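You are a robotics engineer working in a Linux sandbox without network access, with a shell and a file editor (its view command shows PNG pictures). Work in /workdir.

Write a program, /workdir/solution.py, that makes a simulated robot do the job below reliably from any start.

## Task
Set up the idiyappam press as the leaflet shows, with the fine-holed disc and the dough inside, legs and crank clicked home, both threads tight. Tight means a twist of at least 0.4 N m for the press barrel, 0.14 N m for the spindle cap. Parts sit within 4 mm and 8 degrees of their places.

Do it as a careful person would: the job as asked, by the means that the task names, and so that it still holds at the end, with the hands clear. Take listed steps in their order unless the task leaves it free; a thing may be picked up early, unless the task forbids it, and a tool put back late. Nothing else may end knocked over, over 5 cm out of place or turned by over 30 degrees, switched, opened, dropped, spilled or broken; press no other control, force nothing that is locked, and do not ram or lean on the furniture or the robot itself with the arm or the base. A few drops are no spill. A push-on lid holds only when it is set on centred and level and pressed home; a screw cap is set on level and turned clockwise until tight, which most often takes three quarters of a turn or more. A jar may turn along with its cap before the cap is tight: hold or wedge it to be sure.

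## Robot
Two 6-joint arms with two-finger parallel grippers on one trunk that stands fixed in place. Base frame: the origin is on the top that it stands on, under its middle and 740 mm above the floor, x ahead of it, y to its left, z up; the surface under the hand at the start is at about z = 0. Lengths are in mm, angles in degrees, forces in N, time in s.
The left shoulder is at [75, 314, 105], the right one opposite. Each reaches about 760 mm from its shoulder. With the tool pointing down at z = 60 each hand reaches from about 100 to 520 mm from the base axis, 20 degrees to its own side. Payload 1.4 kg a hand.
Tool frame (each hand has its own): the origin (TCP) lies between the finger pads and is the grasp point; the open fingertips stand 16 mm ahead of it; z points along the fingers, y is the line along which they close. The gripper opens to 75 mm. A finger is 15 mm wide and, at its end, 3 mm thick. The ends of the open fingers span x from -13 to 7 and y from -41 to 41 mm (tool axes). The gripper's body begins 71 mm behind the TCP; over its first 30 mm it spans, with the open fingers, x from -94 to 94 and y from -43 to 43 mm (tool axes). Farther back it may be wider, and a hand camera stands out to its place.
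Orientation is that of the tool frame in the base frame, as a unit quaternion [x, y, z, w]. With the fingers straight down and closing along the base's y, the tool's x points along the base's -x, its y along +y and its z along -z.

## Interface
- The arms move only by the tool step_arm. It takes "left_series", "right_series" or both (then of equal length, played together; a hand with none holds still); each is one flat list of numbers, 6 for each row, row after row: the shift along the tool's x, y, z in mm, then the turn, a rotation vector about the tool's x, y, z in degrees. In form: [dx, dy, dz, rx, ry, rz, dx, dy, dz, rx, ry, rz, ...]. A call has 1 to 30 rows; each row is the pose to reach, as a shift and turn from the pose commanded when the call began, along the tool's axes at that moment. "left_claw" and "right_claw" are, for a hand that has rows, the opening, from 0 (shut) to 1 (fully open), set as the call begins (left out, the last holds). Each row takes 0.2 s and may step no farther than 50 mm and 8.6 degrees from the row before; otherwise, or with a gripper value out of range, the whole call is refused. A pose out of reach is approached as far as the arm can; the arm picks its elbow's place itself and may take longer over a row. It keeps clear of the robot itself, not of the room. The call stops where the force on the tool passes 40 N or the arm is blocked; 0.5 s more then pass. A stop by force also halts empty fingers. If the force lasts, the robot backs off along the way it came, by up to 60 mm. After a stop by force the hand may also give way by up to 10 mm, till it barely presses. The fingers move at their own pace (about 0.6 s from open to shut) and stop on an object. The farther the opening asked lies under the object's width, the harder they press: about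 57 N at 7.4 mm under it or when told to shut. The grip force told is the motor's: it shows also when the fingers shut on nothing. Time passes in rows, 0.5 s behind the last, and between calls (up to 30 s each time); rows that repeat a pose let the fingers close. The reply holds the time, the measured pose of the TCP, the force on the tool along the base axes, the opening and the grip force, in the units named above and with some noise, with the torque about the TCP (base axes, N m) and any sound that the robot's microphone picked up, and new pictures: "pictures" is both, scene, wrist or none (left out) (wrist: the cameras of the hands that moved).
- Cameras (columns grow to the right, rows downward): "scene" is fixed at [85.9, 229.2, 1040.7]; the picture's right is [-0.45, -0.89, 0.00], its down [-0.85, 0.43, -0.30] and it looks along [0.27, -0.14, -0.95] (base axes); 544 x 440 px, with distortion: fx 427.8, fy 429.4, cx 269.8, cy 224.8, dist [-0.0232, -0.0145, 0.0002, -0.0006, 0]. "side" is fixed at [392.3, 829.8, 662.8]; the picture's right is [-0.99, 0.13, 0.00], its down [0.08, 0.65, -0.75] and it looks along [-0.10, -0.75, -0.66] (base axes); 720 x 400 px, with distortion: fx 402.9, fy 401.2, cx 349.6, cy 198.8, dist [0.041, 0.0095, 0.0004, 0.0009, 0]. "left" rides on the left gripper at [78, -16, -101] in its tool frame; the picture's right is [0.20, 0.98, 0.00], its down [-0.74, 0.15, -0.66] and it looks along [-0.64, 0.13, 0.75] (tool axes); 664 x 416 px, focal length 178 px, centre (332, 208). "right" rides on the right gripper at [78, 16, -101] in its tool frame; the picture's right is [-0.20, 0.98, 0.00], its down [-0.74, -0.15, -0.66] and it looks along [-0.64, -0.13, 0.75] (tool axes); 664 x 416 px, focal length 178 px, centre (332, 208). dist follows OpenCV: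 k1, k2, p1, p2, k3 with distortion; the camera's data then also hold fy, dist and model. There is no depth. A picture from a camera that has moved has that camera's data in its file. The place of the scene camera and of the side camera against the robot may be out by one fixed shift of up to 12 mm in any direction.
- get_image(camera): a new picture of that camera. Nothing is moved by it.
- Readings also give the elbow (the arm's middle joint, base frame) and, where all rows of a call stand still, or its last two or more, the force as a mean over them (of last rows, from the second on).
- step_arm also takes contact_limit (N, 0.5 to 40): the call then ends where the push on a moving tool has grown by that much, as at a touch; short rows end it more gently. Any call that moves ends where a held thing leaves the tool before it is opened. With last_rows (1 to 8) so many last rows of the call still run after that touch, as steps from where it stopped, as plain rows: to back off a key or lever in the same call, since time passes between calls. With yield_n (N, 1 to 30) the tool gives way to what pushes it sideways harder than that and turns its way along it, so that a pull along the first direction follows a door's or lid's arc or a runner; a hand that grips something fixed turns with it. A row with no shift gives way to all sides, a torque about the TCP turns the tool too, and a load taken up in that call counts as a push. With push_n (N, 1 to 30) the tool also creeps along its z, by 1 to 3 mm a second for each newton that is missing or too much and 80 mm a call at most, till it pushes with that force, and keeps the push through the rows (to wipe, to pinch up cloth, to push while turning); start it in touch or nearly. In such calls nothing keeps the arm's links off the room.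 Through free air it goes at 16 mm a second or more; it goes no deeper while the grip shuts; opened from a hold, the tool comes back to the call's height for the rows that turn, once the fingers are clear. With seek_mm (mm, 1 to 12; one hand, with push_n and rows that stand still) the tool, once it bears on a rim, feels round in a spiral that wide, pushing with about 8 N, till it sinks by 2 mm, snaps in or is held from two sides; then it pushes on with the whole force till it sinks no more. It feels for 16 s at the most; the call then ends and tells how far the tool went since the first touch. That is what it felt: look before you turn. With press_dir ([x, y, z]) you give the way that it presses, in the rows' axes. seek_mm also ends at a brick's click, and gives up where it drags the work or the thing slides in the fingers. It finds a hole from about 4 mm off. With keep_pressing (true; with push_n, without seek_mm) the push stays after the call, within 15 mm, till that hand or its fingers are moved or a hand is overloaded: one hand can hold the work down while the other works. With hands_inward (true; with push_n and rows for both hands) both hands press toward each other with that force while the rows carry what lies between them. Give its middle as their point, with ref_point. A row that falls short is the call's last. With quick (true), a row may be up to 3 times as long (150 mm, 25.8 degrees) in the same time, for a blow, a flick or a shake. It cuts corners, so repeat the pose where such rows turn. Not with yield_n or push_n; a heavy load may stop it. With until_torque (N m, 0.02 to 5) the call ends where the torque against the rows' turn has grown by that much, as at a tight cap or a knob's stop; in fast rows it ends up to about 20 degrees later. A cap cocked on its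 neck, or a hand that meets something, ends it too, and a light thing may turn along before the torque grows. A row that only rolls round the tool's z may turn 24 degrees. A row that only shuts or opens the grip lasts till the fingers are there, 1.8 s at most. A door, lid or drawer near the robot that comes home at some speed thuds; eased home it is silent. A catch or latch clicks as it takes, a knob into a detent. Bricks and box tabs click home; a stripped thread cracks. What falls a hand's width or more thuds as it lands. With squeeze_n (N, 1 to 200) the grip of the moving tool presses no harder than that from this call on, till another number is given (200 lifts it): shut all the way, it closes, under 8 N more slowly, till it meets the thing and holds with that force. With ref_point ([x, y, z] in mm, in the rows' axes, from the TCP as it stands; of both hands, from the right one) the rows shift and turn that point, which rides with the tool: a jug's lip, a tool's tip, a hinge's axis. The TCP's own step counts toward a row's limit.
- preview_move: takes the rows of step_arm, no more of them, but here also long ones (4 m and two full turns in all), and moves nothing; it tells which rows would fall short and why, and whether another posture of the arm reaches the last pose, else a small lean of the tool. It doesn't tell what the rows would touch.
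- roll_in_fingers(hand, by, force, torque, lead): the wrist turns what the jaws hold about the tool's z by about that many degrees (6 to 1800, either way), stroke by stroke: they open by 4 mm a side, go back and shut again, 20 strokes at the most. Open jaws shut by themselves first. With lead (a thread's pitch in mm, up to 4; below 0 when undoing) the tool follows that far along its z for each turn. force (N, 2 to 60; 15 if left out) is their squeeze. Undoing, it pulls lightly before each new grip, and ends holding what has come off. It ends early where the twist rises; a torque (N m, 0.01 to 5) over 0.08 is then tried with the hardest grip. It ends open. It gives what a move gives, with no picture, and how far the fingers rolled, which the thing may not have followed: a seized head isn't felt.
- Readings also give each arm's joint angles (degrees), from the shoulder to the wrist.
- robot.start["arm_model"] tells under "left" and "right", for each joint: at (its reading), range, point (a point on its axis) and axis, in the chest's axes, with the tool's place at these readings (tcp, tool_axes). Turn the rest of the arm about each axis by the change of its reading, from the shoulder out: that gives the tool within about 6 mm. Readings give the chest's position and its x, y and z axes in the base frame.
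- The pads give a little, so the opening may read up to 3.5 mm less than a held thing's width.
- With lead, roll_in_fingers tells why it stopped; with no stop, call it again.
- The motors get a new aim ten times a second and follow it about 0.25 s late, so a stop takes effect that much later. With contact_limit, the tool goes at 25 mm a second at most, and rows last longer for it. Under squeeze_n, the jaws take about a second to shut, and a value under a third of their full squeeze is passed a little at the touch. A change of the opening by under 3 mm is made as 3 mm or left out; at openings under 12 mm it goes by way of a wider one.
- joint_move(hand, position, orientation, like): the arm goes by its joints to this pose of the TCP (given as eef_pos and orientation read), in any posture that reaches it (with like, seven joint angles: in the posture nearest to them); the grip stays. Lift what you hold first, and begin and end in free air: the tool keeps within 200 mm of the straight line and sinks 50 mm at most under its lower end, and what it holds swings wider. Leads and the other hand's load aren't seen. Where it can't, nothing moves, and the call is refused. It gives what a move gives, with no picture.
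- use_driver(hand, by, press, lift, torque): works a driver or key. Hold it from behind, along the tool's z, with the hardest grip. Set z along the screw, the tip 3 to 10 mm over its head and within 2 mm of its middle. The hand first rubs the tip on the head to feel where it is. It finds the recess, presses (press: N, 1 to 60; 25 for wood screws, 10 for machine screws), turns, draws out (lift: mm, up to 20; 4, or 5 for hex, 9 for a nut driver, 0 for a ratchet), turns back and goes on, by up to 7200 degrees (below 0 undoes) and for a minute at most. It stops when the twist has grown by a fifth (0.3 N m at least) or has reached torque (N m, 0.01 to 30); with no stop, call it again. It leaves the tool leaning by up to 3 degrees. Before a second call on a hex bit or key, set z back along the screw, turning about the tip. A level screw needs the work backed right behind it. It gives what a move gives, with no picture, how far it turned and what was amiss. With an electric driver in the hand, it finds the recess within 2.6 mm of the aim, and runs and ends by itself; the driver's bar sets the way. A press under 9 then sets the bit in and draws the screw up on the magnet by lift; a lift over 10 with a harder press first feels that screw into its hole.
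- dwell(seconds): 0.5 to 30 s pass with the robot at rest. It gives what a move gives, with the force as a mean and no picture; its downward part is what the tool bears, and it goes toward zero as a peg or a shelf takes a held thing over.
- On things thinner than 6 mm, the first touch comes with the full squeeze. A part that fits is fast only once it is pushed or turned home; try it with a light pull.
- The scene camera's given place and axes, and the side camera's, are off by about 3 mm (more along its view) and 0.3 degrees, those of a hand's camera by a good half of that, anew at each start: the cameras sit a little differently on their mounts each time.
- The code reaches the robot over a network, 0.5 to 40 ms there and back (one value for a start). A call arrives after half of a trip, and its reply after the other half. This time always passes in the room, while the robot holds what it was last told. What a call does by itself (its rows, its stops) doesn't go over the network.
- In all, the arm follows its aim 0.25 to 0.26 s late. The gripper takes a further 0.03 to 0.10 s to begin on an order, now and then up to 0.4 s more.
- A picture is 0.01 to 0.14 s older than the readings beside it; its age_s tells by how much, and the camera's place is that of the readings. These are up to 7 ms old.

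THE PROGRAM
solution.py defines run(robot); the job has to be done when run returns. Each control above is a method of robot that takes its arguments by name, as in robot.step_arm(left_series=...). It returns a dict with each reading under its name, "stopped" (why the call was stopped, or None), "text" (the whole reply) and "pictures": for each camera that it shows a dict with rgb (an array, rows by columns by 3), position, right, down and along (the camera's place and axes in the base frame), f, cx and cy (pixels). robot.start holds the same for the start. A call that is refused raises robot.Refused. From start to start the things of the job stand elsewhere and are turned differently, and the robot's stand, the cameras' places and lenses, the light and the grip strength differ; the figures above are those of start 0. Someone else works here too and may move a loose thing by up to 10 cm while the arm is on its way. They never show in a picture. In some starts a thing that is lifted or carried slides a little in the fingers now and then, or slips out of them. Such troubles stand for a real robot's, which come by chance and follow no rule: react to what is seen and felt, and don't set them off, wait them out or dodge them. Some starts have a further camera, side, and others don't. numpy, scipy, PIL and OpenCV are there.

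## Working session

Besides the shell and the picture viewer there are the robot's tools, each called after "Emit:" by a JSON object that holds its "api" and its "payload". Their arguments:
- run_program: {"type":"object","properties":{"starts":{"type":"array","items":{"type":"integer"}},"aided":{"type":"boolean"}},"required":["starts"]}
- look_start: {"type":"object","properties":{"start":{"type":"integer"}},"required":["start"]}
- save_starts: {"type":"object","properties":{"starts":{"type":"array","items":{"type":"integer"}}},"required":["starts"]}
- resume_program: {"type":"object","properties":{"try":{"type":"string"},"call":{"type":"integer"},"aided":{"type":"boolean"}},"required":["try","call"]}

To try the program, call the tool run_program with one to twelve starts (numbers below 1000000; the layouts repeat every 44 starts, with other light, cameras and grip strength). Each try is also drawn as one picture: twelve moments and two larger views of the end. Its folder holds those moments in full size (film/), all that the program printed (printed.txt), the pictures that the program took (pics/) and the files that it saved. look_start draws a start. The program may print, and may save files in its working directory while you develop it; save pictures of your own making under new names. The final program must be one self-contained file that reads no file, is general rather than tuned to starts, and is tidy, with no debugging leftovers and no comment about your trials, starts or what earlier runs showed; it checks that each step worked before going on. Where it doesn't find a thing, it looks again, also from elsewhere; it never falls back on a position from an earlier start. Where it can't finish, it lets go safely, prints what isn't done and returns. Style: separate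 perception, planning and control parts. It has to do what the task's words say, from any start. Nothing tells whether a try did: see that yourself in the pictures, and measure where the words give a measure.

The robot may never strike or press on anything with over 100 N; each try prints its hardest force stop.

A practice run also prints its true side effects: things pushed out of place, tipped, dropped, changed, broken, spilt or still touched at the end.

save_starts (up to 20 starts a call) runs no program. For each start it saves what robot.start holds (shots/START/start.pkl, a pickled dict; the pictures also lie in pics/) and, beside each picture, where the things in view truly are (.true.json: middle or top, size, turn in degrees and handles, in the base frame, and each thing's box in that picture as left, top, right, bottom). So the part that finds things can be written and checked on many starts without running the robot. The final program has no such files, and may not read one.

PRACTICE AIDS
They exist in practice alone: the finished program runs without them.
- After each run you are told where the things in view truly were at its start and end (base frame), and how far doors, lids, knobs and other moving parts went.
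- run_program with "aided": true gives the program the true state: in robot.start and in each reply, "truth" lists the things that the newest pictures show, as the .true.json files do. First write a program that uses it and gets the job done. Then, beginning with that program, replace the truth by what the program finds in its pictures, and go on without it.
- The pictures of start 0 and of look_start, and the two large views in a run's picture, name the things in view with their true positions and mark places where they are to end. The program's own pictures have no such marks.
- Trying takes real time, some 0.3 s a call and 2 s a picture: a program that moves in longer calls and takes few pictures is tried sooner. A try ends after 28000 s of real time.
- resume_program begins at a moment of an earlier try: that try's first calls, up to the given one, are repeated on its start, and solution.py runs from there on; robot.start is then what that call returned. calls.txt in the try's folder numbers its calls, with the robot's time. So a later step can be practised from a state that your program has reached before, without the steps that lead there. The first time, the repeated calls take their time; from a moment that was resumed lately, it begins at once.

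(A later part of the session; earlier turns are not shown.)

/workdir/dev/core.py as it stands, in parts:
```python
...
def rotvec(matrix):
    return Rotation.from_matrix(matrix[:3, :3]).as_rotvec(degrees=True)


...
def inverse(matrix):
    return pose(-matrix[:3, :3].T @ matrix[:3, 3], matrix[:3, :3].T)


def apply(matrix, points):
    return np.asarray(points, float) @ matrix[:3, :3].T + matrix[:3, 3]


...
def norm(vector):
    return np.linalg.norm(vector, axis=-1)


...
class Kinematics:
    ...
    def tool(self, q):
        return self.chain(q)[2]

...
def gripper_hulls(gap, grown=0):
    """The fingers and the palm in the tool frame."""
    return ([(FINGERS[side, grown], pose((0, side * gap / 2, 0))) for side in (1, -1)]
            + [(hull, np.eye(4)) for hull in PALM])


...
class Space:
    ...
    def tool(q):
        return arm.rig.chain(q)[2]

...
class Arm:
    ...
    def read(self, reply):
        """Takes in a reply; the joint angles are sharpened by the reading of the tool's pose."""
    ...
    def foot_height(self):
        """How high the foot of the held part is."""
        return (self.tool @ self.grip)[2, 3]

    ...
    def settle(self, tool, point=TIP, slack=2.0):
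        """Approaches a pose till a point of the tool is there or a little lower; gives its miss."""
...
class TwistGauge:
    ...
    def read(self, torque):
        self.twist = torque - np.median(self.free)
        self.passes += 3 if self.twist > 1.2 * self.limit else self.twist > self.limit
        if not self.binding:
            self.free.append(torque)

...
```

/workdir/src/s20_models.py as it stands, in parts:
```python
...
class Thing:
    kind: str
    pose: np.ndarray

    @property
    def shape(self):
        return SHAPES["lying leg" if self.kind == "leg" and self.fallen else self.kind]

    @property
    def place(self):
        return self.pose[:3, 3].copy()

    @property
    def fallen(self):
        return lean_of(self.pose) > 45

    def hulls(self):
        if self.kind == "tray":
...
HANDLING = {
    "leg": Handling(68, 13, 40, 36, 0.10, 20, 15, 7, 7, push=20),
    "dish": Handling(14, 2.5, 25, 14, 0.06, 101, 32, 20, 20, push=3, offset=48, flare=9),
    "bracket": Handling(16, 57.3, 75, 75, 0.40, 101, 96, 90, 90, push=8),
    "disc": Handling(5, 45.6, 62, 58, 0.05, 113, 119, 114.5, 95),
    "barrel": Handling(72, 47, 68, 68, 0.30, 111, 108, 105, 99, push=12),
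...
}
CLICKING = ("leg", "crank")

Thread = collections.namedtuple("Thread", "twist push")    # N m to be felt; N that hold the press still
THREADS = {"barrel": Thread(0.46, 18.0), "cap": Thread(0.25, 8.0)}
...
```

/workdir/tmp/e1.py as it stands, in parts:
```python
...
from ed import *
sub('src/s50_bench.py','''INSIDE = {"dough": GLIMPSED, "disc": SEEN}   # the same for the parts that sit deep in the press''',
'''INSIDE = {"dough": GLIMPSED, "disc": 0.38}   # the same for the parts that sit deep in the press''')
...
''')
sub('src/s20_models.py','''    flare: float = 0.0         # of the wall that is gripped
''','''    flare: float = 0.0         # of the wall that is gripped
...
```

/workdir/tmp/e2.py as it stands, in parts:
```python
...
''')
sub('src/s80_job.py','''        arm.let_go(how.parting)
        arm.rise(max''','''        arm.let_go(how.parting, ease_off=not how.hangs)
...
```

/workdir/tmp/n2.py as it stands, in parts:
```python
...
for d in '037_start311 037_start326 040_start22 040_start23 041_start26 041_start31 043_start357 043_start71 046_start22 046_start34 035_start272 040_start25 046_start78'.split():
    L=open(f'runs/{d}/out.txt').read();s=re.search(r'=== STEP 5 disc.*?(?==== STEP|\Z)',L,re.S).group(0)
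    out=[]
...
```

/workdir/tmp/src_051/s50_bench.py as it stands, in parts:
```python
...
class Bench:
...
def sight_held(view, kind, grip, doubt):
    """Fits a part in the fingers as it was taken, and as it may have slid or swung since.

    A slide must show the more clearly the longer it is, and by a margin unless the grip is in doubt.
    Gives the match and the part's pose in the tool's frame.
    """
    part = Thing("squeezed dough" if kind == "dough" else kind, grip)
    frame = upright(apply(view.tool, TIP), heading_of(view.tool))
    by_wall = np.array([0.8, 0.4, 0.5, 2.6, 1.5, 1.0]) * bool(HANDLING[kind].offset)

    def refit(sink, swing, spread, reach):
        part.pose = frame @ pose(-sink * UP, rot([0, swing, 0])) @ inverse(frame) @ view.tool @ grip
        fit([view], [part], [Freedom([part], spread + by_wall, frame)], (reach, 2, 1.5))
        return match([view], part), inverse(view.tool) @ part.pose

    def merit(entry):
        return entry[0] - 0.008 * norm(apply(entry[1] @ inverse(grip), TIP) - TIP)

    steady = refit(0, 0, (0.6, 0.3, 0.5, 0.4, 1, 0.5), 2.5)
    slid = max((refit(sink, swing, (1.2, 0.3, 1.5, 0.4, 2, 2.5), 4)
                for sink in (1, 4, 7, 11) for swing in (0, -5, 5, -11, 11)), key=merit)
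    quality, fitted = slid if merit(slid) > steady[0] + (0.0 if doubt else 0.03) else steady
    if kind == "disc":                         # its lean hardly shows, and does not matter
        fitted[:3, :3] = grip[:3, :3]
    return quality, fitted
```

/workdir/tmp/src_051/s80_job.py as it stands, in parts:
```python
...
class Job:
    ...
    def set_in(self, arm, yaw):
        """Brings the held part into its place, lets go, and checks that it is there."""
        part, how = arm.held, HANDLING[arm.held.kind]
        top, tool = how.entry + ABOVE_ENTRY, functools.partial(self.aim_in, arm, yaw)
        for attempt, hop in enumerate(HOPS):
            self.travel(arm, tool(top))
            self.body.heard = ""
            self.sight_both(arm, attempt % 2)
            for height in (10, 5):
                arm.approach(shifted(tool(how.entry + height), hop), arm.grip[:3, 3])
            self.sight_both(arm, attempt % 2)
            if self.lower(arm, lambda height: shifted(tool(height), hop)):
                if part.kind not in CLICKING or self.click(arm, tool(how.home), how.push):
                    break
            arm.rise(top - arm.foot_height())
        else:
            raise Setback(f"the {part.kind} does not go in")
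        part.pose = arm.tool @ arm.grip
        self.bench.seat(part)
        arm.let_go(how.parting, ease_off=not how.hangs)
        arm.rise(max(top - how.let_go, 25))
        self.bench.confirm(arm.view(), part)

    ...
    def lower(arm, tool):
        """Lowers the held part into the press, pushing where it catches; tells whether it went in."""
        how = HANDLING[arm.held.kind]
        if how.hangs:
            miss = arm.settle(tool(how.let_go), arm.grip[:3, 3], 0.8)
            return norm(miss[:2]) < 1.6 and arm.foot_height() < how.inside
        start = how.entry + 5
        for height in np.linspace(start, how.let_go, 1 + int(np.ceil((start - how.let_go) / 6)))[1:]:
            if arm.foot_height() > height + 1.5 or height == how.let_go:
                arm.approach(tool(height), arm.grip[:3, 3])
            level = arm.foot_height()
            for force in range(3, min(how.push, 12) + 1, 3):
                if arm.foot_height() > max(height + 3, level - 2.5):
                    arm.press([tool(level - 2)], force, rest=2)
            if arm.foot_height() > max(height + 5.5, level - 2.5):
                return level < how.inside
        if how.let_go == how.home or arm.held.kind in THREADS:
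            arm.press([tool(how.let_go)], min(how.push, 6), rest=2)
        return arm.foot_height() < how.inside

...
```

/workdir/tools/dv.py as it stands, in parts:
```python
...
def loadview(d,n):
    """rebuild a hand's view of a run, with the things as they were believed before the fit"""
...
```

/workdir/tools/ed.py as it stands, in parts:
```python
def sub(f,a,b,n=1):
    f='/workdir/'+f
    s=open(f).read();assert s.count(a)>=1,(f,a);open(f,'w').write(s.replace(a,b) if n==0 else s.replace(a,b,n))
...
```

Emit:
{"api": "run_program", "payload": {"starts": [707,713,714,715,717,743,745,731], "aided": true}}

```text
start 707: the program ran to its end; ended at 1121 s after 694 calls; force stops 0; side effects: none; picture: runs/052_start707/film.png
truly, at the start (base frame, mm): round press board middle [344.0, -40.0, 10.0], turned -92.0 degrees; noodle dish middle [324.0, 313.0, 14.0], turned -92.0 degrees; three-cornered bracket middle [325.0, 160.0, 15.0], turned -92.0 degrees; fine-holed disc middle [228.0, -287.0, 16.0], turned -87.0 degrees; rice dough roll middle [313.0, -195.0, 31.0], turned -87.0 degrees; brass piston middle [312.0, -273.0, 16.0], turned -87.0 degrees; press leg middle [462.0, 329.0, 54.0], turned -92.0 degrees; press leg middle [460.0, 274.0, 54.0], turned -92.0 degrees; press leg middle [459.0, 219.0, 54.0], turned -92.0 degrees; press barrel middle [399.0, -215.0, 44.0], turned -87.0 degrees; spindle cap middle [405.0, -328.0, 39.0], turned -87.0 degrees; press crank middle [318.0, -380.0, 23.0], turned -87.0 degrees; dark tray middle [361.0, 227.0, 10.0], turned -92.0 degrees; dark tray middle [319.0, -303.0, 7.0], turned -87.0 degrees; slotted disc middle [232.0, -367.0, 16.0], turned -87.0 degrees; star-holed disc middle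 [224.0, -207.0, 16.0], turned -87.0 degrees
truly, at the end (base frame, mm): round press board middle [343.0, -40.0, 10.0], turned -97.0 degrees; noodle dish middle [343.0, -40.0, 30.0], turned -122.0 degrees; three-cornered bracket middle [359.0, -43.0, 101.0], turned -98.0 degrees; fine-holed disc middle [343.0, -41.0, 97.0], turned -25.0 degrees; rice dough roll middle [345.0, -40.0, 126.0], turned -71.0 degrees; brass piston middle [343.0, -41.0, 165.0], turned -50.0 degrees; press leg middle [306.0, -90.0, 54.0], turned -160.0 degrees; press leg middle [319.0, 17.0, 54.0], turned -142.0 degrees; press leg middle [404.0, -48.0, 54.0], turned -131.0 degrees; press barrel middle [334.0, -60.0, 139.0], turned -115.0 degrees; spindle cap middle [343.0, -41.0, 204.0], turned -39.0 degrees; press crank middle [340.0, -68.0, 246.0], turned -96.0 degrees; slotted disc middle [232.0, -367.0, 16.0], turned -87.0 degrees; dark tray middle [319.0, -303.0, 7.0], turned -87.0 degrees; star-holed disc middle [224.0, -207.0, 16.0], turned -87.0 degrees
SLID? 64 leg [  1.4  -0.6 -21.1] 3
SLID? 67 leg [  1.   -0.8 -20.5] 1
SLID? 80 leg [  0.6  -0.6 -20.3] 2
SLID? 83 leg [  0.4  -0.5 -19.8] 2
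SLID? 96 leg [  0.5  -1.  -20.1] 2
SLID? 99 leg [  0.1  -0.6 -19.7] 2
SLID? 107 leg [ -0.4  -1.2 -20.1] 1
SLID? 110 leg [ -2.   -0.8 -19.7] 2
The press is set up.

start 713: the program ran to its end; ended at 1144 s after 699 calls; force stops 0; side effects: none; picture: runs/052_start713/film.png
truly, at the start (base frame, mm): round press board middle [311.0, -114.0, 10.0], turned -85.0 degrees; noodle dish middle [301.0, 244.0, 14.0], turned -93.0 degrees; three-cornered bracket middle [300.0, 91.0, 15.0], turned -93.0 degrees; fine-holed disc middle [257.0, -369.0, 16.0], turned -98.0 degrees; rice dough roll middle [358.0, -294.0, 31.0], turned -98.0 degrees; brass piston middle [343.0, -370.0, 16.0], turned -98.0 degrees; press leg middle [440.0, 258.0, 54.0], turned -93.0 degrees; press leg middle [437.0, 203.0, 54.0], turned -93.0 degrees; press leg middle [435.0, 149.0, 54.0], turned -93.0 degrees; press barrel middle [439.0, -329.0, 44.0], turned -98.0 degrees; spindle cap middle [423.0, -442.0, 39.0], turned -98.0 degrees; press crank middle [328.0, -477.0, 23.0], turned -98.0 degrees; star-holed disc middle [268.0, -289.0, 16.0], turned -98.0 degrees; dark tray middle [343.0, -401.0, 7.0], turned -98.0 degrees; dark tray middle [337.0, 158.0, 10.0], turned -93.0 degrees; slotted disc middle [246.0, -448.0, 16.0], turned -98.0 degrees
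truly, at the end (base frame, mm): round press board middle [312.0, -117.0, 10.0], turned -87.0 degrees; noodle dish middle [312.0, -116.0, 30.0], turned -170.0 degrees; three-cornered bracket middle [327.0, -116.0, 101.0], turned -87.0 degrees; fine-holed disc middle [311.0, -117.0, 97.0], turned -44.0 degrees; rice dough roll middle [312.0, -116.0, 126.0], turned -63.0 degrees; brass piston middle [312.0, -117.0, 165.0], turned -63.0 degrees; press leg middle [277.0, -65.0, 54.0], turned -147.0 degrees; press leg middle [284.0, -172.0, 54.0], turned -146.0 degrees; press leg middle [373.0, -113.0, 54.0], turned -140.0 degrees; press barrel middle [311.0, -138.0, 139.0], turned -91.0 degrees; spindle cap middle [312.0, -117.0, 204.0], turned -42.0 degrees; press crank middle [313.0, -144.0, 246.0], turned -88.0 degrees; slotted disc middle [246.0, -448.0, 16.0], turned -98.0 degrees; dark tray middle [343.0, -401.0, 7.0], turned -98.0 degrees; star-holed disc middle [268.0, -289.0, 16.0], turned -98.0 degrees
Setback (set in the barrel): stopped in row 6 (right hand): the held thing left the tool; the commanded pose is now the measured one
The press is set up.

start 714: the program ran to its end; ended at 1082 s after 655 calls; force stops 0; side effects: none; picture: runs/052_start714/film.png
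truly, at the start (base frame, mm): round press board middle [323.0, -145.0, 10.0], turned -90.0 degrees; noodle dish middle [294.0, 252.0, 14.0], turned -92.0 degrees; three-cornered bracket middle [293.0, 99.0, 15.0], turned -92.0 degrees; fine-holed disc middle [244.0, -385.0, 16.0], turned -97.0 degrees; rice dough roll middle [344.0, -310.0, 31.0], turned -97.0 degrees; brass piston middle [329.0, -386.0, 16.0], turned -97.0 degrees; press leg middle [432.0, 267.0, 54.0], turned -92.0 degrees; press leg middle [430.0, 212.0, 54.0], turned -92.0 degrees; press leg middle [428.0, 157.0, 54.0], turned -92.0 degrees; press barrel middle [425.0, -344.0, 44.0], turned -97.0 degrees; spindle cap middle [411.0, -457.0, 39.0], turned -97.0 degrees; press crank middle [316.0, -493.0, 23.0], turned -97.0 degrees; dark tray middle [330.0, 165.0, 10.0], turned -92.0 degrees; star-holed disc middle [254.0, -306.0, 16.0], turned -97.0 degrees; dark tray middle [331.0, -417.0, 7.0], turned -97.0 degrees; press leaflet middle [603.0, -166.0, 133.0], turned -91.0 degrees
truly, at the end (base frame, mm): round press board middle [322.0, -146.0, 10.0], turned -93.0 degrees; noodle dish middle [323.0, -143.0, 30.0], turned -115.0 degrees; three-cornered bracket middle [338.0, -147.0, 101.0], turned -93.0 degrees; fine-holed disc middle [321.0, -146.0, 97.0], turned -45.0 degrees; rice dough roll middle [323.0, -145.0, 126.0], turned -66.0 degrees; brass piston middle [323.0, -145.0, 165.0], turned -66.0 degrees; press leg middle [294.0, -91.0, 54.0], turned -146.0 degrees; press leg middle [289.0, -198.0, 54.0], turned -148.0 degrees; press leg middle [384.0, -149.0, 54.0], turned -128.0 degrees; press barrel middle [320.0, -167.0, 139.0], turned -97.0 degrees; spindle cap middle [322.0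, -146.0, 204.0], turned -36.0 degrees; press crank middle [321.0, -173.0, 246.0], turned -93.0 degrees; slotted disc middle [234.0, -465.0, 16.0], turned -97.0 degrees; dark tray middle [331.0, -417.0, 7.0], turned -97.0 degrees; star-holed disc middle [254.0, -306.0, 16.0], turned -97.0 degrees
SLID? 464 cap [-3.3 -0.2 -7.9] 3
SLID? 467 cap [-1.6  0.6 -6.8] 0
The press is set up.

start 715: the program ran to its end; ended at 1054 s after 674 calls; force stops 0; side effects: none; picture: runs/052_start715/film.png
truly, at the start (base frame, mm): round press board middle [308.0, 152.0, 10.0], turned -95.0 degrees; noodle dish middle [317.0, 532.0, 14.0], turned -99.0 degrees; three-cornered bracket middle [297.0, 381.0, 15.0], turned -99.0 degrees; fine-holed disc middle [276.0, -89.0, 16.0], turned -91.0 degrees; rice dough roll middle [367.0, -2.0, 31.0], turned -91.0 degrees; brass piston middle [361.0, -80.0, 16.0], turned -91.0 degrees; press leg middle [456.0, 530.0, 54.0], turned -99.0 degrees; press leg middle [447.0, 475.0, 54.0], turned -99.0 degrees; press leg middle [438.0, 421.0, 54.0], turned -99.0 degrees; press barrel middle [452.0, -27.0, 44.0], turned -91.0 degrees; spindle cap middle [450.0, -141.0, 39.0], turned -91.0 degrees; press crank middle [359.0, -187.0, 23.0], turned -91.0 degrees; slotted disc middle [274.0, -169.0, 16.0], turned -91.0 degrees; dark tray middle [365.0, -110.0, 7.0], turned -91.0 degrees; dark tray middle [342.0, 442.0, 10.0], turned -99.0 degrees; star-holed disc middle [277.0, -9.0, 16.0], turned -91.0 degrees
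truly, at the end (base frame, mm): round press board middle [305.0, 149.0, 10.0], turned -97.0 degrees; noodle dish middle [306.0, 148.0, 30.0], turned -175.0 degrees; three-cornered bracket middle [320.0, 147.0, 101.0], turned -97.0 degrees; fine-holed disc middle [305.0, 149.0, 97.0], turned -62.0 degrees; rice dough roll middle [304.0, 150.0, 126.0], turned -93.0 degrees; brass piston middle [304.0, 149.0, 165.0], turned -71.0 degrees; press leg middle [268.0, 100.0, 54.0], turned -176.0 degrees; press leg middle [281.0, 206.0, 54.0], turned -133.0 degrees; press leg middle [367.0, 142.0, 54.0], turned -131.0 degrees; press barrel middle [301.0, 128.0, 139.0], turned -101.0 degrees; spindle cap middle [305.0, 149.0, 204.0], turned -89.0 degrees; press crank middle [302.0, 122.0, 246.0], turned -96.0 degrees; dark tray middle [342.0, 442.0, 10.0], turned -99.0 degrees; slotted disc middle [274.0, -169.0, 16.0], turned -91.0 degrees
The press is set up.

start 717: the program ran to its end; ended at 1072 s after 658 calls; force stops 0; side effects: none; picture: runs/052_start717/film.png
truly, at the start (base frame, mm): round press board middle [309.0, -125.0, 10.0], turned -88.0 degrees; noodle dish middle [314.0, 216.0, 14.0], turned -90.0 degrees; three-cornered bracket middle [320.0, 63.0, 15.0], turned -90.0 degrees; fine-holed disc middle [235.0, -384.0, 16.0], turned -89.0 degrees; rice dough roll middle [323.0, -294.0, 31.0], turned -89.0 degrees; brass piston middle [320.0, -372.0, 16.0], turned -89.0 degrees; press leg middle [452.0, 236.0, 54.0], turned -90.0 degrees; press leg middle [452.0, 181.0, 54.0], turned -90.0 degrees; press leg middle [452.0, 126.0, 54.0], turned -90.0 degrees; press barrel middle [408.0, -316.0, 44.0], turned -89.0 degrees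; spindle cap middle [411.0, -430.0, 39.0], turned -89.0 degrees; press crank middle [322.0, -479.0, 23.0], turned -89.0 degrees; dark tray middle [325.0, -402.0, 7.0], turned -89.0 degrees; star-holed disc middle [233.0, -304.0, 16.0], turned -89.0 degrees; dark tray middle [354.0, 131.0, 10.0], turned -90.0 degrees; slotted disc middle [237.0, -464.0, 16.0], turned -89.0 degrees
truly, at the end (base frame, mm): round press board middle [308.0, -125.0, 10.0], turned -96.0 degrees; noodle dish middle [309.0, -125.0, 30.0], turned -67.0 degrees; three-cornered bracket middle [324.0, -127.0, 101.0], turned -97.0 degrees; fine-holed disc middle [308.0, -125.0, 97.0], turned -38.0 degrees; rice dough roll middle [308.0, -125.0, 126.0], turned -55.0 degrees; brass piston middle [309.0, -125.0, 165.0], turned -24.0 degrees; press leg middle [370.0, -131.0, 54.0], turned -143.0 degrees; press leg middle [271.0, -175.0, 54.0], turned -147.0 degrees; press leg middle [283.0, -68.0, 54.0], turned -135.0 degrees; press barrel middle [305.0, -146.0, 139.0], turned -100.0 degrees; spindle cap middle [308.0, -125.0, 204.0], turned -34.0 degrees; press crank middle [305.0, -152.0, 246.0], turned -97.0 degrees; slotted disc middle [237.0, -464.0, 16.0], turned -89.0 degrees; dark tray middle [325.0, -402.0, 7.0], turned -89.0 degrees; star-holed disc middle [233.0, -304.0, 16.0], turned -89.0 degrees
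SLID? 64 leg [ 0.4 -1.  -5. ] 0
SLID? 67 leg [ 0.2 -0.8 -4.8] 1
The press is set up.

start 743: the program ran to its end; ended at 1084 s after 656 calls; force stops 0; side effects: none; picture: runs/052_start743/film.png
truly, at the start (base frame, mm): round press board middle [317.0, -135.0, 10.0], turned -91.0 degrees; noodle dish middle [309.0, 249.0, 14.0], turned -107.0 degrees; three-cornered bracket middle [270.0, 102.0, 15.0], turned -107.0 degrees; fine-holed disc middle [249.0, -376.0, 16.0], turned -94.0 degrees; rice dough roll middle [345.0, -294.0, 31.0], turned -94.0 degrees; brass piston middle [335.0, -372.0, 16.0], turned -94.0 degrees; press leg middle [447.0, 228.0, 54.0], turned -107.0 degrees; press leg middle [431.0, 176.0, 54.0], turned -107.0 degrees; press leg middle [415.0, 123.0, 54.0], turned -107.0 degrees; press barrel middle [428.0, -324.0, 44.0], turned -94.0 degrees; spindle cap middle [420.0, -438.0, 39.0], turned -94.0 degrees; press crank middle [327.0, -479.0, 23.0], turned -94.0 degrees; dark tray middle [338.0, -402.0, 7.0], turned -94.0 degrees; star-holed disc middle [255.0, -296.0, 16.0], turned -94.0 degrees; dark tray middle [323.0, 157.0, 10.0], turned -107.0 degrees; slotted disc middle [244.0, -455.0, 16.0], turned -94.0 degrees
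truly, at the end (base frame, mm): round press board middle [316.0, -138.0, 10.0], turned -94.0 degrees; noodle dish middle [316.0, -136.0, 30.0], turned -131.0 degrees; three-cornered bracket middle [332.0, -139.0, 101.0], turned -94.0 degrees; fine-holed disc middle [316.0, -138.0, 97.0], turned -43.0 degrees; rice dough roll middle [316.0, -138.0, 126.0], turned -63.0 degrees; brass piston middle [317.0, -138.0, 165.0], turned -61.0 degrees; press leg middle [289.0, -82.0, 54.0], turned -160.0 degrees; press leg middle [282.0, -189.0, 54.0], turned -155.0 degrees; press leg middle [378.0, -142.0, 54.0], turned -138.0 degrees; press barrel middle [314.0, -159.0, 139.0], turned -97.0 degrees; spindle cap middle [317.0, -138.0, 204.0], turned -39.0 degrees; press crank middle [315.0, -165.0, 246.0], turned -94.0 degrees; slotted disc middle [244.0, -455.0, 16.0], turned -94.0 degrees; dark tray middle [338.0, -402.0, 7.0], turned -94.0 degrees; star-holed disc middle [255.0, -296.0, 16.0], turned -94.0 degrees
The press is set up.

start 745: the program ran to its end; ended at 1074 s after 651 calls; force stops 0; side effects: none; picture: runs/052_start745/film.png
truly, at the start (base frame, mm): round press board middle [326.0, -156.0, 10.0], turned -89.0 degrees; noodle dish middle [288.0, 224.0, 14.0], turned -108.0 degrees; three-cornered bracket middle [246.0, 76.0, 15.0], turned -108.0 degrees; fine-holed disc middle [231.0, -448.0, 16.0], turned -83.0 degrees; rice dough roll middle [310.0, -350.0, 31.0], turned -83.0 degrees; brass piston middle [314.0, -428.0, 16.0], turned -83.0 degrees; press leg middle [425.0, 201.0, 54.0], turned -108.0 degrees; press leg middle [409.0, 148.0, 54.0], turned -108.0 degrees; press leg middle [392.0, 96.0, 54.0],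 turned -108.0 degrees; press barrel middle [397.0, -364.0, 44.0], turned -83.0 degrees; spindle cap middle [411.0, -477.0, 39.0], turned -83.0 degrees; press crank middle [327.0, -535.0, 23.0], turned -83.0 degrees; slotted disc middle [241.0, -528.0, 16.0], turned -83.0 degrees; dark tray middle [300.0, 131.0, 10.0], turned -108.0 degrees; dark tray middle [323.0, -457.0, 7.0], turned -83.0 degrees; star-holed disc middle [221.0, -369.0, 16.0], turned -83.0 degrees
truly, at the end (base frame, mm): round press board middle [326.0, -159.0, 10.0], turned -91.0 degrees; noodle dish middle [325.0, -160.0, 30.0], turned -89.0 degrees; three-cornered bracket middle [341.0, -159.0, 101.0], turned -92.0 degrees; fine-holed disc middle [325.0, -159.0, 97.0], turned -15.0 degrees; rice dough roll middle [325.0, -160.0, 126.0], turned -43.0 degrees; brass piston middle [326.0, -159.0, 165.0], turned -28.0 degrees; press leg middle [296.0, -104.0, 54.0], turned -155.0 degrees; press leg middle [294.0, -212.0, 54.0], turned -152.0 degrees; press barrel middle [323.0, -180.0, 139.0], turned -95.0 degrees; spindle cap middle [325.0, -159.0, 204.0], turned -27.0 degrees; press crank middle [325.0, -186.0, 246.0], turned -92.0 degrees; slotted disc middle [241.0, -528.0, 16.0], turned -83.0 degrees; star-holed disc middle [222.0, -369.0, 16.0], turned -83.0 degrees; dark tray middle [323.0, -457.0, 7.0], turned -83.0 degrees
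The press is set up.

start 731: the program ran to its end; ended at 1272 s after 790 calls; force stops 0; side effects: none; picture: runs/052_start731/film.png
truly, at the start (base frame, mm): round press board middle [437.0, 289.0, 10.0], turned -139.0 degrees; noodle dish middle [675.0, 608.0, 14.0], turned -152.0 degrees; three-cornered bracket middle [543.0, 531.0, 15.0], turned -152.0 degrees; fine-holed disc middle [195.0, 182.0, 16.0], turned -137.0 degrees; rice dough roll middle [320.0, 176.0, 31.0], turned -137.0 degrees; brass piston middle [260.0, 126.0, 16.0], turned -137.0 degrees; press leg middle [757.0, 495.0, 54.0], turned -152.0 degrees; press leg middle [709.0, 469.0, 54.0], turned -152.0 degrees; press leg middle [660.0, 444.0, 54.0], turned -152.0 degrees; press barrel middle [360.0, 97.0, 44.0], turned -137.0 degrees; spindle cap middle [277.0, 20.0, 39.0], turned -137.0 degrees; press crank middle [181.0, 54.0, 23.0], turned -137.0 degrees; dark tray middle [241.0, 102.0, 7.0], turned -137.0 degrees; star-holed disc middle [253.0, 236.0, 16.0], turned -137.0 degrees; slotted disc middle [136.0, 128.0, 16.0], turned -137.0 degrees
truly, at the end (base frame, mm): round press board middle [438.0, 287.0, 10.0], turned -143.0 degrees; noodle dish middle [436.0, 285.0, 30.0], turned 135.0 degrees; three-cornered bracket middle [447.0, 274.0, 101.0], turned -143.0 degrees; fine-holed disc middle [438.0, 286.0, 97.0], turned -130.0 degrees; rice dough roll middle [436.0, 286.0, 126.0], turned -113.0 degrees; brass piston middle [437.0, 286.0, 165.0], turned -97.0 degrees; press leg middle [376.0, 279.0, 54.0], turned -139.0 degrees; press leg middle [462.0, 344.0, 54.0], turned -127.0 degrees; press leg middle [475.0, 237.0, 54.0], turned -157.0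 degrees; press barrel middle [417.0, 279.0, 139.0], turned -161.0 degrees; spindle cap middle [438.0, 286.0, 204.0], turned -86.0 degrees; press crank middle [416.0, 270.0, 246.0], turned -144.0 degrees; dark tray middle [241.0, 102.0, 7.0], turned -137.0 degrees; star-holed disc middle [253.0, 236.0, 16.0], turned -137.0 degrees; slotted disc middle [136.0, 128.0, 16.0], turned -137.0 degrees
Setback (set in the dish): the dish sits off its place
Setback (set in the dish): the dish sits off its place
The press is set up.
```

```bash
cd /workdir && awk '/STEP 0 leg/{f=1} /STEP 1 /{f=0} f' runs/052_start707/out.txt | grep -v sight_press | sed -n '9,32p;50,70p' | cut -c1-135; for s in 707 731 743; do echo "-- $s"; awk '/STEP 7 barrel/{f=1} /STEP 8 /{f=0} f&&/ press /' runs/052_start$s/out.txt | tail -14 | awk '{for(i=1;i<=NF;i++){if($i=="hd")h=$(i+1);if($i=="lag")l=$(i+1);if($i=="M")m=$(i+1)};printf "(%s hd%.0f lag%.0f M%s) ",$3,h,l,m}'; echo; done
```

```text
  59  approach z 74.86 miss [0.4 0.2 0.2] [-0.2 -0.2 -0.4] F [1.6 0.8 1.1] gap 40.0
  60  fingers 0 -> 13.3
  62  travel left [402.3 -38.  101.2] -45 19 gap 12.7
  64  sight_held 0.39 [ -7.8   6.7 -11.5] [ 7.   7.4 -0.1]
  64  TRUE-taken [  1.4  -0.6 -21.1] tilt 3 0.61 TRUE-grip [ 3.3 -0.  -8.9] 9.58
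  65  approach z 30.0 miss [0.5 0.6 1.6] [-0.1  0.4  0.5] F [ 4.  -5.1  0.7] gap 12.7
  66  approach z 25.0 miss [ 1.1 -0.4  3.3] [-0.4  0.   0.4] F [ 4.9 -4.5  1.7] gap 12.7
  67  sight_held 0.39 [-10.4   8.9 -14.7] [ 8.6  9.2 -0. ]
  67  TRUE-taken [  1.   -0.8 -20.5] tilt 1 10.43 TRUE-grip [ 4.4 -0.1 -6.5] 2.14
  68  approach z 19.0 miss [ 3.6 -3.1  7.5] [-1.2 -0.7  0.4] F [ 4.3 -4.   2.5] gap 12.7
  69  press 3 hd -44.93 lag 0.4 miss [0.1 2.  1.6] z 26.08 F [-2.2  2.3  0.8] M 0.01 gap 12.7
  70  press 6 hd -44.93 lag 0.28 miss [-0.9  2.3  1.1] z 25.54 F [-2.5  1.6  4.6] M 0.0 gap 12.7
  71  press 9 hd -44.93 lag 0.24 miss [-1.4  2.1  0.6] z 25.01 F [ 0.4 -0.6  8.1] M 0.0 gap 12.7
  72  press 12 hd -44.93 lag 0.17 miss [-2.4  3.1 -0.6] z 23.8 F [ 0.1  1.1 11.3] M -0.02 gap 12.7
  73  approach z 13.0 miss [ 8.7 -8.9 12.2] [-1.8 -1.8  0.2] F [-0.5  1.5  3.7] gap 12.7
  74  press 3 hd -44.93 lag 0.16 miss [ 2.7 -3.   2.3] z 25.58 F [-3.1  3.1 -0.9] M 0.01 gap 12.7
  75  press 6 hd -44.93 lag 0.27 miss [ 2.3 -1.6  1.8] z 25.04 F [ 0.8 -1.2  5.8] M 0.03 gap 12.7
  76  press 9 hd -44.93 lag 0.11 miss [ 1.5 -1.5  1. ] z 24.17 F [-2.7  1.9  6.1] M 0.01 gap 12.7
  77  press 12 hd -44.93 lag 0.27 miss [1.8 0.1 0.2] z 23.39 F [-0.4  0.5 10.6] M -0.03 gap 12.7
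  79  travel left [401.7 -36.6 114.7] -45 31 gap 12.7
  80  sight_held 0.42 [-11.4  10.4 -15. ] [ 9.6  9.7 -0.1]
  80  TRUE-taken [  0.6  -0.6 -20.3] tilt 2 12.88 TRUE-grip [ 4.9  0.  -6.4] 0.82
  81  approach z 30.0 miss [-0.   2.  -2.4] [0.5 0.4 0.2] F [ 3.3 -4.4  0. ] gap 12.7
  82  approach z 25.0 miss [-0.5  0.7  0.6] [0.1 0.2 0.1] F [ 5.2 -4.1  3.1] gap 12.7
  99  sight_held 0.34 [-13.   11.8 -13.3] [10.6 10.9  0.2]
  99  TRUE-taken [  0.1  -0.6 -19.7] tilt 2 14.05 TRUE-grip [ 5.2  0.1 -7.7] 1.12
 100  approach z 19.0 miss [ 1.9 -4.1  8.1] [-1.1 -0.8  0.1] F [ 2.  -3.5  2.8] gap 12.7
 101  press 3 hd -45.02 lag 0.15 miss [-0.1 -1.7  1.9] z 27.0 F [-2.9  3.7 -1.3] M 0.02 gap 12.7
 102  press 6 hd -45.02 lag 0.09 miss [-0.1 -1.2  1.4] z 26.51 F [ 0.6 -0.2  4.8] M 0.04 gap 12.7
 103  press 9 hd -45.02 lag -0.02 miss [-0.7 -1.2  0.6] z 25.68 F [ 0.5 -0.4  7. ] M 0.01 gap 12.7
 104  press 12 hd -45.02 lag 0.02 miss [-1.  -0.4  0.1] z 25.17 F [ 0.3 -1.7 11.2] M 0.01 gap 12.7
 106  travel left [402.5 -37.3 112.5] -45 34 gap 12.7
 107  sight_held 0.3 [ -9.1   8.7 -14.8] [8.5 8.4 0.5]
 107  TRUE-taken [ -0.4  -1.2 -20.1] tilt 1 14.56 TRUE-grip [ 2.5 -0.8 -6.7] 2.57
 108  approach z 30.0 miss [-0.7  1.2 -2.9] [0.6 0.1 0.3] F [-4.   4.6 -3.8] gap 12.7
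 109  approach z 25.0 miss [ 0.8  0.3 -2.5] [0.  0.  0.4] F [ 4.6 -4.1  1.3] gap 12.7
 110  sight_held 0.27 [ -9.4   9.1 -13.7] [ 8.8  8.5 -0.2]
 110  TRUE-taken [ -2.   -0.8 -19.7] tilt 2 11.94 TRUE-grip [ 1.2 -0.4 -7. ] 0.32
 111  approach z 19.0 miss [ 0.3  0.1 -1.4] [ 0.1  0.1 -0.3] F [ 4.3 -4.1  1.7] gap 12.7
 112  approach z 13.0 miss [ 0.6 -0.6  1.9] [-0.2 -0.1 -0.4] F [ 4.5 -4.1  2.4] gap 12.7
 113  approach z 7.0 miss [ 5.3 -5.3  7.2] [-1.  -1.2 -0.4] F [ 3.2 -2.   5.5] gap 12.7
 114  press 3 hd -44.73 lag -0.5 miss [ 0.5 -1.9  2.5] z 14.73 F [-2.4  2.9  0.6] M -0.06 gap 12.7
 115  press 6 hd -44.73 lag -0.37 miss [ 0.4 -1.3  1.7] z 13.94 F [-0.5  1.9  3.6] M -0.04 gap 12.7
 116  press 9 hd -44.73 lag -0.25 miss [1.1 0.3 1. ] z 13.18 F [-0.9  0.2  8.1] M 0.0 gap 12.7
 117  press 12 hd -44.73 lag -0.47 miss [-0.9 -0.8  0.3] z 12.54 F [-1.2  1.4  9.8] M 0.0 gap 12.7
-- 707
(4.5 hd75 lag1 M0.11) (4.5 hd67 lag1 M0.09) (4.5 hd59 lag1 M0.17) (4.5 hd51 lag1 M0.12) (4.5 hd43 lag1 M0.1) (4.5 hd35 lag1 M0.14) (4.5 hd27 lag2 M0.28) (18.0 hd25 lag2 M0.33) (18.0 hd23 lag3 M0.46) (18.0 hd21 lag3 M0.54) (18.0 hd19 lag4 M0.65) (18.0 hd17 lag4 M0.65) (18.0 hd15 lag4 M0.64) (0.0 hd19 lag-0 M0.04) 
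-- 731
(0.0 hd-47 lag0 M-0.07) (4.5 hd40 lag1 M0.13) (4.5 hd32 lag1 M0.08) (4.5 hd24 lag1 M0.09) (4.5 hd16 lag1 M0.07) (4.5 hd8 lag1 M0.1) (4.5 hd-0 lag1 M0.1) (4.5 hd-8 lag1 M0.14) (4.5 hd-16 lag2 M0.24) (4.5 hd-24 lag2 M0.42) (18.0 hd-26 lag3 M0.54) (18.0 hd-28 lag4 M0.6) (18.0 hd-30 lag4 M0.7) (0.0 hd-26 lag-0 M0.02) 
-- 743
(4.5 hd-14 lag1 M0.15) (0.0 hd-13 lag0 M-0.04) (4.5 hd74 lag1 M0.07) (4.5 hd66 lag1 M0.08) (4.5 hd58 lag1 M0.12) (4.5 hd50 lag1 M0.1) (4.5 hd42 lag1 M0.1) (4.5 hd34 lag2 M0.24) (4.5 hd26 lag2 M0.41) (18.0 hd24 lag3 M0.54) (18.0 hd22 lag4 M0.58) (18.0 hd20 lag4 M0.63) (18.0 hd18 lag4 M0.65) (0.0 hd22 lag-0 M0.02) 
```

```bash
cd /workdir && export OMP_NUM_THREADS=1 && python - <<'E'
import sys;sys.path.insert(0,'tools')
from ed import *
sub('src/s50_bench.py','''    slid = max((refit(sink, swing, (1.2, 0.3, 1.5, 0.4, 2, 2.5), 4)
                for sink in (1, 4, 7, 11) for swing in (0, -5, 5, -11, 11)), key=merit)
''','''    sinks = (1, 4, 7, *range(11, 28 if kind == "leg" else 12, 4))
    slid = max((refit(sink, swing, (1.2, 0.3, 1.5, 0.4, 2, 2.5), 4)
                for sink in sinks for swing in (0, -5, 5, -11, 11)), key=merit)
''')
E
python tools/build.py && cat > tmp/n10.py <<'E'
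import sys;sys.path.insert(0,'tmp')
from jb import *
import re
bad=0;tot=0
for d in sys.argv[1:]:
    L=open(f'runs/{d}/out.txt').read();L=L[:L.index('STEP 3')]
    for n,e in re.findall(r'(\d+) +TRUE-taken \[([^\]]*)\]',L):
        v=loadview(d,int(n));v.own_hulls=gripper_hulls(v.gap+2);e=np.array(e.split(),float)
        q,g=sight_held(v,'leg',v.grip,0);mid=np.array([0,0,47.]);m=apply(v.tool@g,mid)-apply(v.tool@v.grip,mid);tot+=1
        if abs(m[2]-e[2])>2.5 or abs(e[2])>3: print(d,n,'true',e[2],'found %.1f'%m[2],'q %.2f'%q,'swing %.1f'%norm(rotvec(g@inverse(v.grip))),flush=True)
print(tot)
E
timeout 560 python tmp/n10.py $(cd runs; ls -d 052_* 051_*)
```

```text
051_start663 120 true -5.0 found -5.2 q 0.49 swing 4.6
051_start663 123 true -4.5 found -4.6 q 0.47 swing 4.4
052_start707 64 true -21.1 found -20.2 q 0.51 swing 3.3
052_start707 67 true -20.5 found -19.4 q 0.50 swing 8.7
052_start707 80 true -20.3 found -18.2 q 0.50 swing 10.4
052_start707 83 true -19.8 found -18.3 q 0.52 swing 10.4
052_start707 96 true -20.1 found -18.0 q 0.51 swing 10.8
052_start707 99 true -19.7 found -18.1 q 0.50 swing 10.9
052_start707 107 true -20.1 found -18.0 q 0.52 swing 12.2
052_start707 110 true -19.7 found -18.0 q 0.54 swing 13.1
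052_start715 119 true -3.5 found -0.5 q 0.40 swing 1.5
052_start715 122 true -3.9 found -0.4 q 0.39 swing 1.5
052_start715 135 true -3.8 found -0.6 q 0.40 swing 1.2
052_start717 64 true -5.0 found -5.2 q 0.58 swing 1.6
052_start717 67 true -4.8 found -5.1 q 0.56 swing 1.8
108
```

```bash
cd /workdir && awk '/STEP 3 dish/{f=1} /STEP 4 /{f=0} f' runs/052_start731/out.txt | grep -E "STEP|TRUE|sight_fitted|sight_held|approach z 2[05]\.| press |fingers|gap [0-9]\.[0-9]$" | grep -vE "approach z ([3-9][0-9]|1[0-9][0-9])\." | cut -c1-140
```

```text
 134  === STEP 3 dish clock 243.7 cpu 59.68
 144  fingers 0 -> 3.1
 146  travel left [433.6 347.2 128.7] -1 51 gap 2.8
 147  sight_held 0.68 [-0.5  0.7 -0.6] [ 0.7 -2.8 -1. ]
 147  TRUE-taken [-2.6  1.8 -4.8] tilt 3 1.11 TRUE-grip [-2.1  1.1 -4.2] 3.64
 150  sight_held 0.72 [ 1.3  1.2 -0.7] [ 0.4 -2.6  0.6]
 150  TRUE-taken [-1.8  1.6 -1.9] tilt 1 2.83 TRUE-grip [-3.2  0.4 -1.3] 0.64
 164  approach z 25.73 miss [ 0.   0.  -1.1] [ 0.3 -0.2 -0.3] F [ 0.1 -0.6  1.9] gap 2.8
 165  approach z 20.0 miss [0.1 0.1 0.4] [ 0.3 -0.3 -0.3] F [ 0.5 -0.6  2.3] gap 2.8
 166  press 3 hd -0.64 lag -0.11 miss [-0.3 -1.1 -0.2] z 19.76 F [-1.6  0.3  0.4] M -0.03 gap 2.8
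 167  press 0.0 hd -0.75 lag -0.04 miss [ 0.7 -0.8  0.5] z 20.12 F [-0.2  0.8 -0.2] M -0.08 gap 2.8
 168  fingers 14 -> 13.7
 170  sight_fitted 0.63 dish@[430.1 300.1  20. ] err[-3.9 10.1 -0. ] yaw-0.0 tilt 0.0/0 off [-3.1 -0.1 -0. ]
 199  === STEP 3 dish clock 345.1 cpu 71.9
 212  fingers 0 -> 1.7
 214  travel left [399.  267.4 129. ] -45 3 gap 1.7
 215  sight_held 0.55 [ 0.6 -1.  -0.4] [-0.4  0.5 -0.6]
 215  TRUE-taken [ 0.4 -0.5 -0.5] tilt 1 0.18 TRUE-grip [-0.7 -0.2 -0.1] 0.78
 218  sight_held 0.55 [ 0.6 -1.  -0.4] [-0.1  0.5 -0.6]
 218  TRUE-taken [ 1.3 -0.5 -1.3] tilt 1 0.63 TRUE-grip [ 0.2 -0.3 -0.9] 0.33
 232  approach z 25.73 miss [ 0.3 -0.  -0.4] [0.3 0.  0.3] F [1.2 1.1 1. ] gap 1.7
 233  approach z 20.0 miss [ 0.  -1.1  0.4] [0.3 0.  0.2] F [-0.2 -0.2  2.2] gap 1.7
 234  press 3 hd -44.51 lag 0.14 miss [-0.8 -1.7 -0.2] z 19.76 F [ 0.9 -0.8  2.2] M 0.03 gap 1.7
 235  press 0.0 hd -44.37 lag -0.22 miss [ 0.3 -1.   0.2] z 19.98 F [ 4.8 -1.5  1.2] M -0.04 gap 1.7
 236  fingers 14 -> 13.7
 238  sight_fitted 0.67 dish@[431.5 296.8  20. ] err[-4.5  9.8  0. ] yaw0.0 tilt 0.0/0 off [-1.  -2.9  0. ]
 271  === STEP 3 dish clock 458.1 cpu 84.03
 284  fingers 0 -> 1.7
 286  travel left [398.3 266.8 129.2] -45 3 gap 1.7
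 287  sight_held 0.54 [ 0.9 -1.6 -1.2] [-0.4 -0.  -1.5]
 287  TRUE-taken [ 1.  -1.  -1.6] tilt 1 0.8 TRUE-grip [-0.8 -0.6 -0.4] 0.86
 290  sight_held 0.56 [ 0.9 -1.5 -1.2] [ 0.1 -0.1 -1.5]
 290  TRUE-taken [ 1.1 -1.5 -0.8] tilt 1 0.14 TRUE-grip [-0.6 -1.   0.3] 0.14
 304  approach z 25.73 miss [-0.4  0.  -1. ] [ 0.6  0.1 -0.2] F [-0.3 -1.3  1.7] gap 1.7
 305  approach z 20.0 miss [0.2 0.  0.2] [ 0.5 -0.1 -0.2] F [ 0.7 -0.9  0.5] gap 1.7
 306  press 3 hd -44.01 lag -0.54 miss [-0.4 -2.2 -0.8] z 19.2 F [-0.3 -0.2  0.2] M -0.02 gap 1.7
 307  press 0.0 hd -44.54 lag 0.15 miss [0.1 0.  0.1] z 19.36 F [ 2.4 -0.1 -0.2] M -0.03 gap 1.7
 308  fingers 14 -> 13.7
 310  sight_fitted 0.66 dish@[431.1 298.1  20. ] err[-3.9 10.1  0. ] yaw-0.0 tilt 0.0/0 off [-1.5 -1.8  0. ]
```

```bash
cd /workdir && export OMP_NUM_THREADS=1 && cp -r src tmp/src_052 && python - <<'E'
import sys;sys.path.insert(0,'tools')
from ed import *
sub('src/s20_models.py','''
    @property
    def hangs(self):
        """Whether it still hangs free when the fingers part, and falls into its place."""
        return self.let_go > self.entry
''','')
sub('src/s20_models.py','''CLICKING = ("leg", "crank")
''','''CLICKING = ("leg", "crank")
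UNGUIDED = {"dish": 4.0, "disc": 1.6}      # parts that nothing centres, and how far off they may be let go
''')
sub('src/s80_job.py','''        if how.hangs:
            miss = arm.settle(tool(how.let_go), arm.grip[:3, 3], 0.8)
            return norm(miss[:2]) < 1.6 and arm.foot_height() < how.inside
''','')
sub('src/s80_job.py','''        if how.let_go == how.home or arm.held.kind in THREADS:
''','''        if kind in UNGUIDED:
            miss = arm.settle(tool(how.let_go), arm.grip[:3, 3], 0.8)
            return norm(miss[:2]) < UNGUIDED[kind] and arm.foot_height() < how.inside
        if how.let_go == how.home or kind in THREADS:
''')
sub('src/s80_job.py','''        how = HANDLING[arm.held.kind]
        start = how.entry + 5''','''        kind, how = arm.held.kind, HANDLING[arm.held.kind]
        start = how.entry + 5''')
sub('src/s80_job.py','ease_off=not how.hangs','ease_off=part.kind not in UNGUIDED')
E
sed -n '/def lower/,/def click/p' src/s80_job.py; python tools/build.py dev/wrap.py dev/stop.py
```

```text
    def lower(arm, tool):
        """Lowers the held part into the press, pushing where it catches; tells whether it went in."""
        kind, how = arm.held.kind, HANDLING[arm.held.kind]
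        start = how.entry + 5
        for height in np.linspace(start, how.let_go, 1 + int(np.ceil((start - how.let_go) / 6)))[1:]:
            if arm.foot_height() > height + 1.5 or height == how.let_go:
                arm.approach(tool(height), arm.grip[:3, 3])
            level = arm.foot_height()
            for force in range(3, min(how.push, 12) + 1, 3):
                if arm.foot_height() > max(height + 3, level - 2.5):
                    arm.press([tool(level - 2)], force, rest=2)
            if arm.foot_height() > max(height + 5.5, level - 2.5):
                return level < how.inside
        if kind in UNGUIDED:
            miss = arm.settle(tool(how.let_go), arm.grip[:3, 3], 0.8)
            return norm(miss[:2]) < UNGUIDED[kind] and arm.foot_height() < how.inside
        if how.let_go == how.home or kind in THREADS:
            arm.press([tool(how.let_go)], min(how.push, 6), rest=2)
        return arm.foot_height() < how.inside

    def click(self, arm, tool, usual):
```

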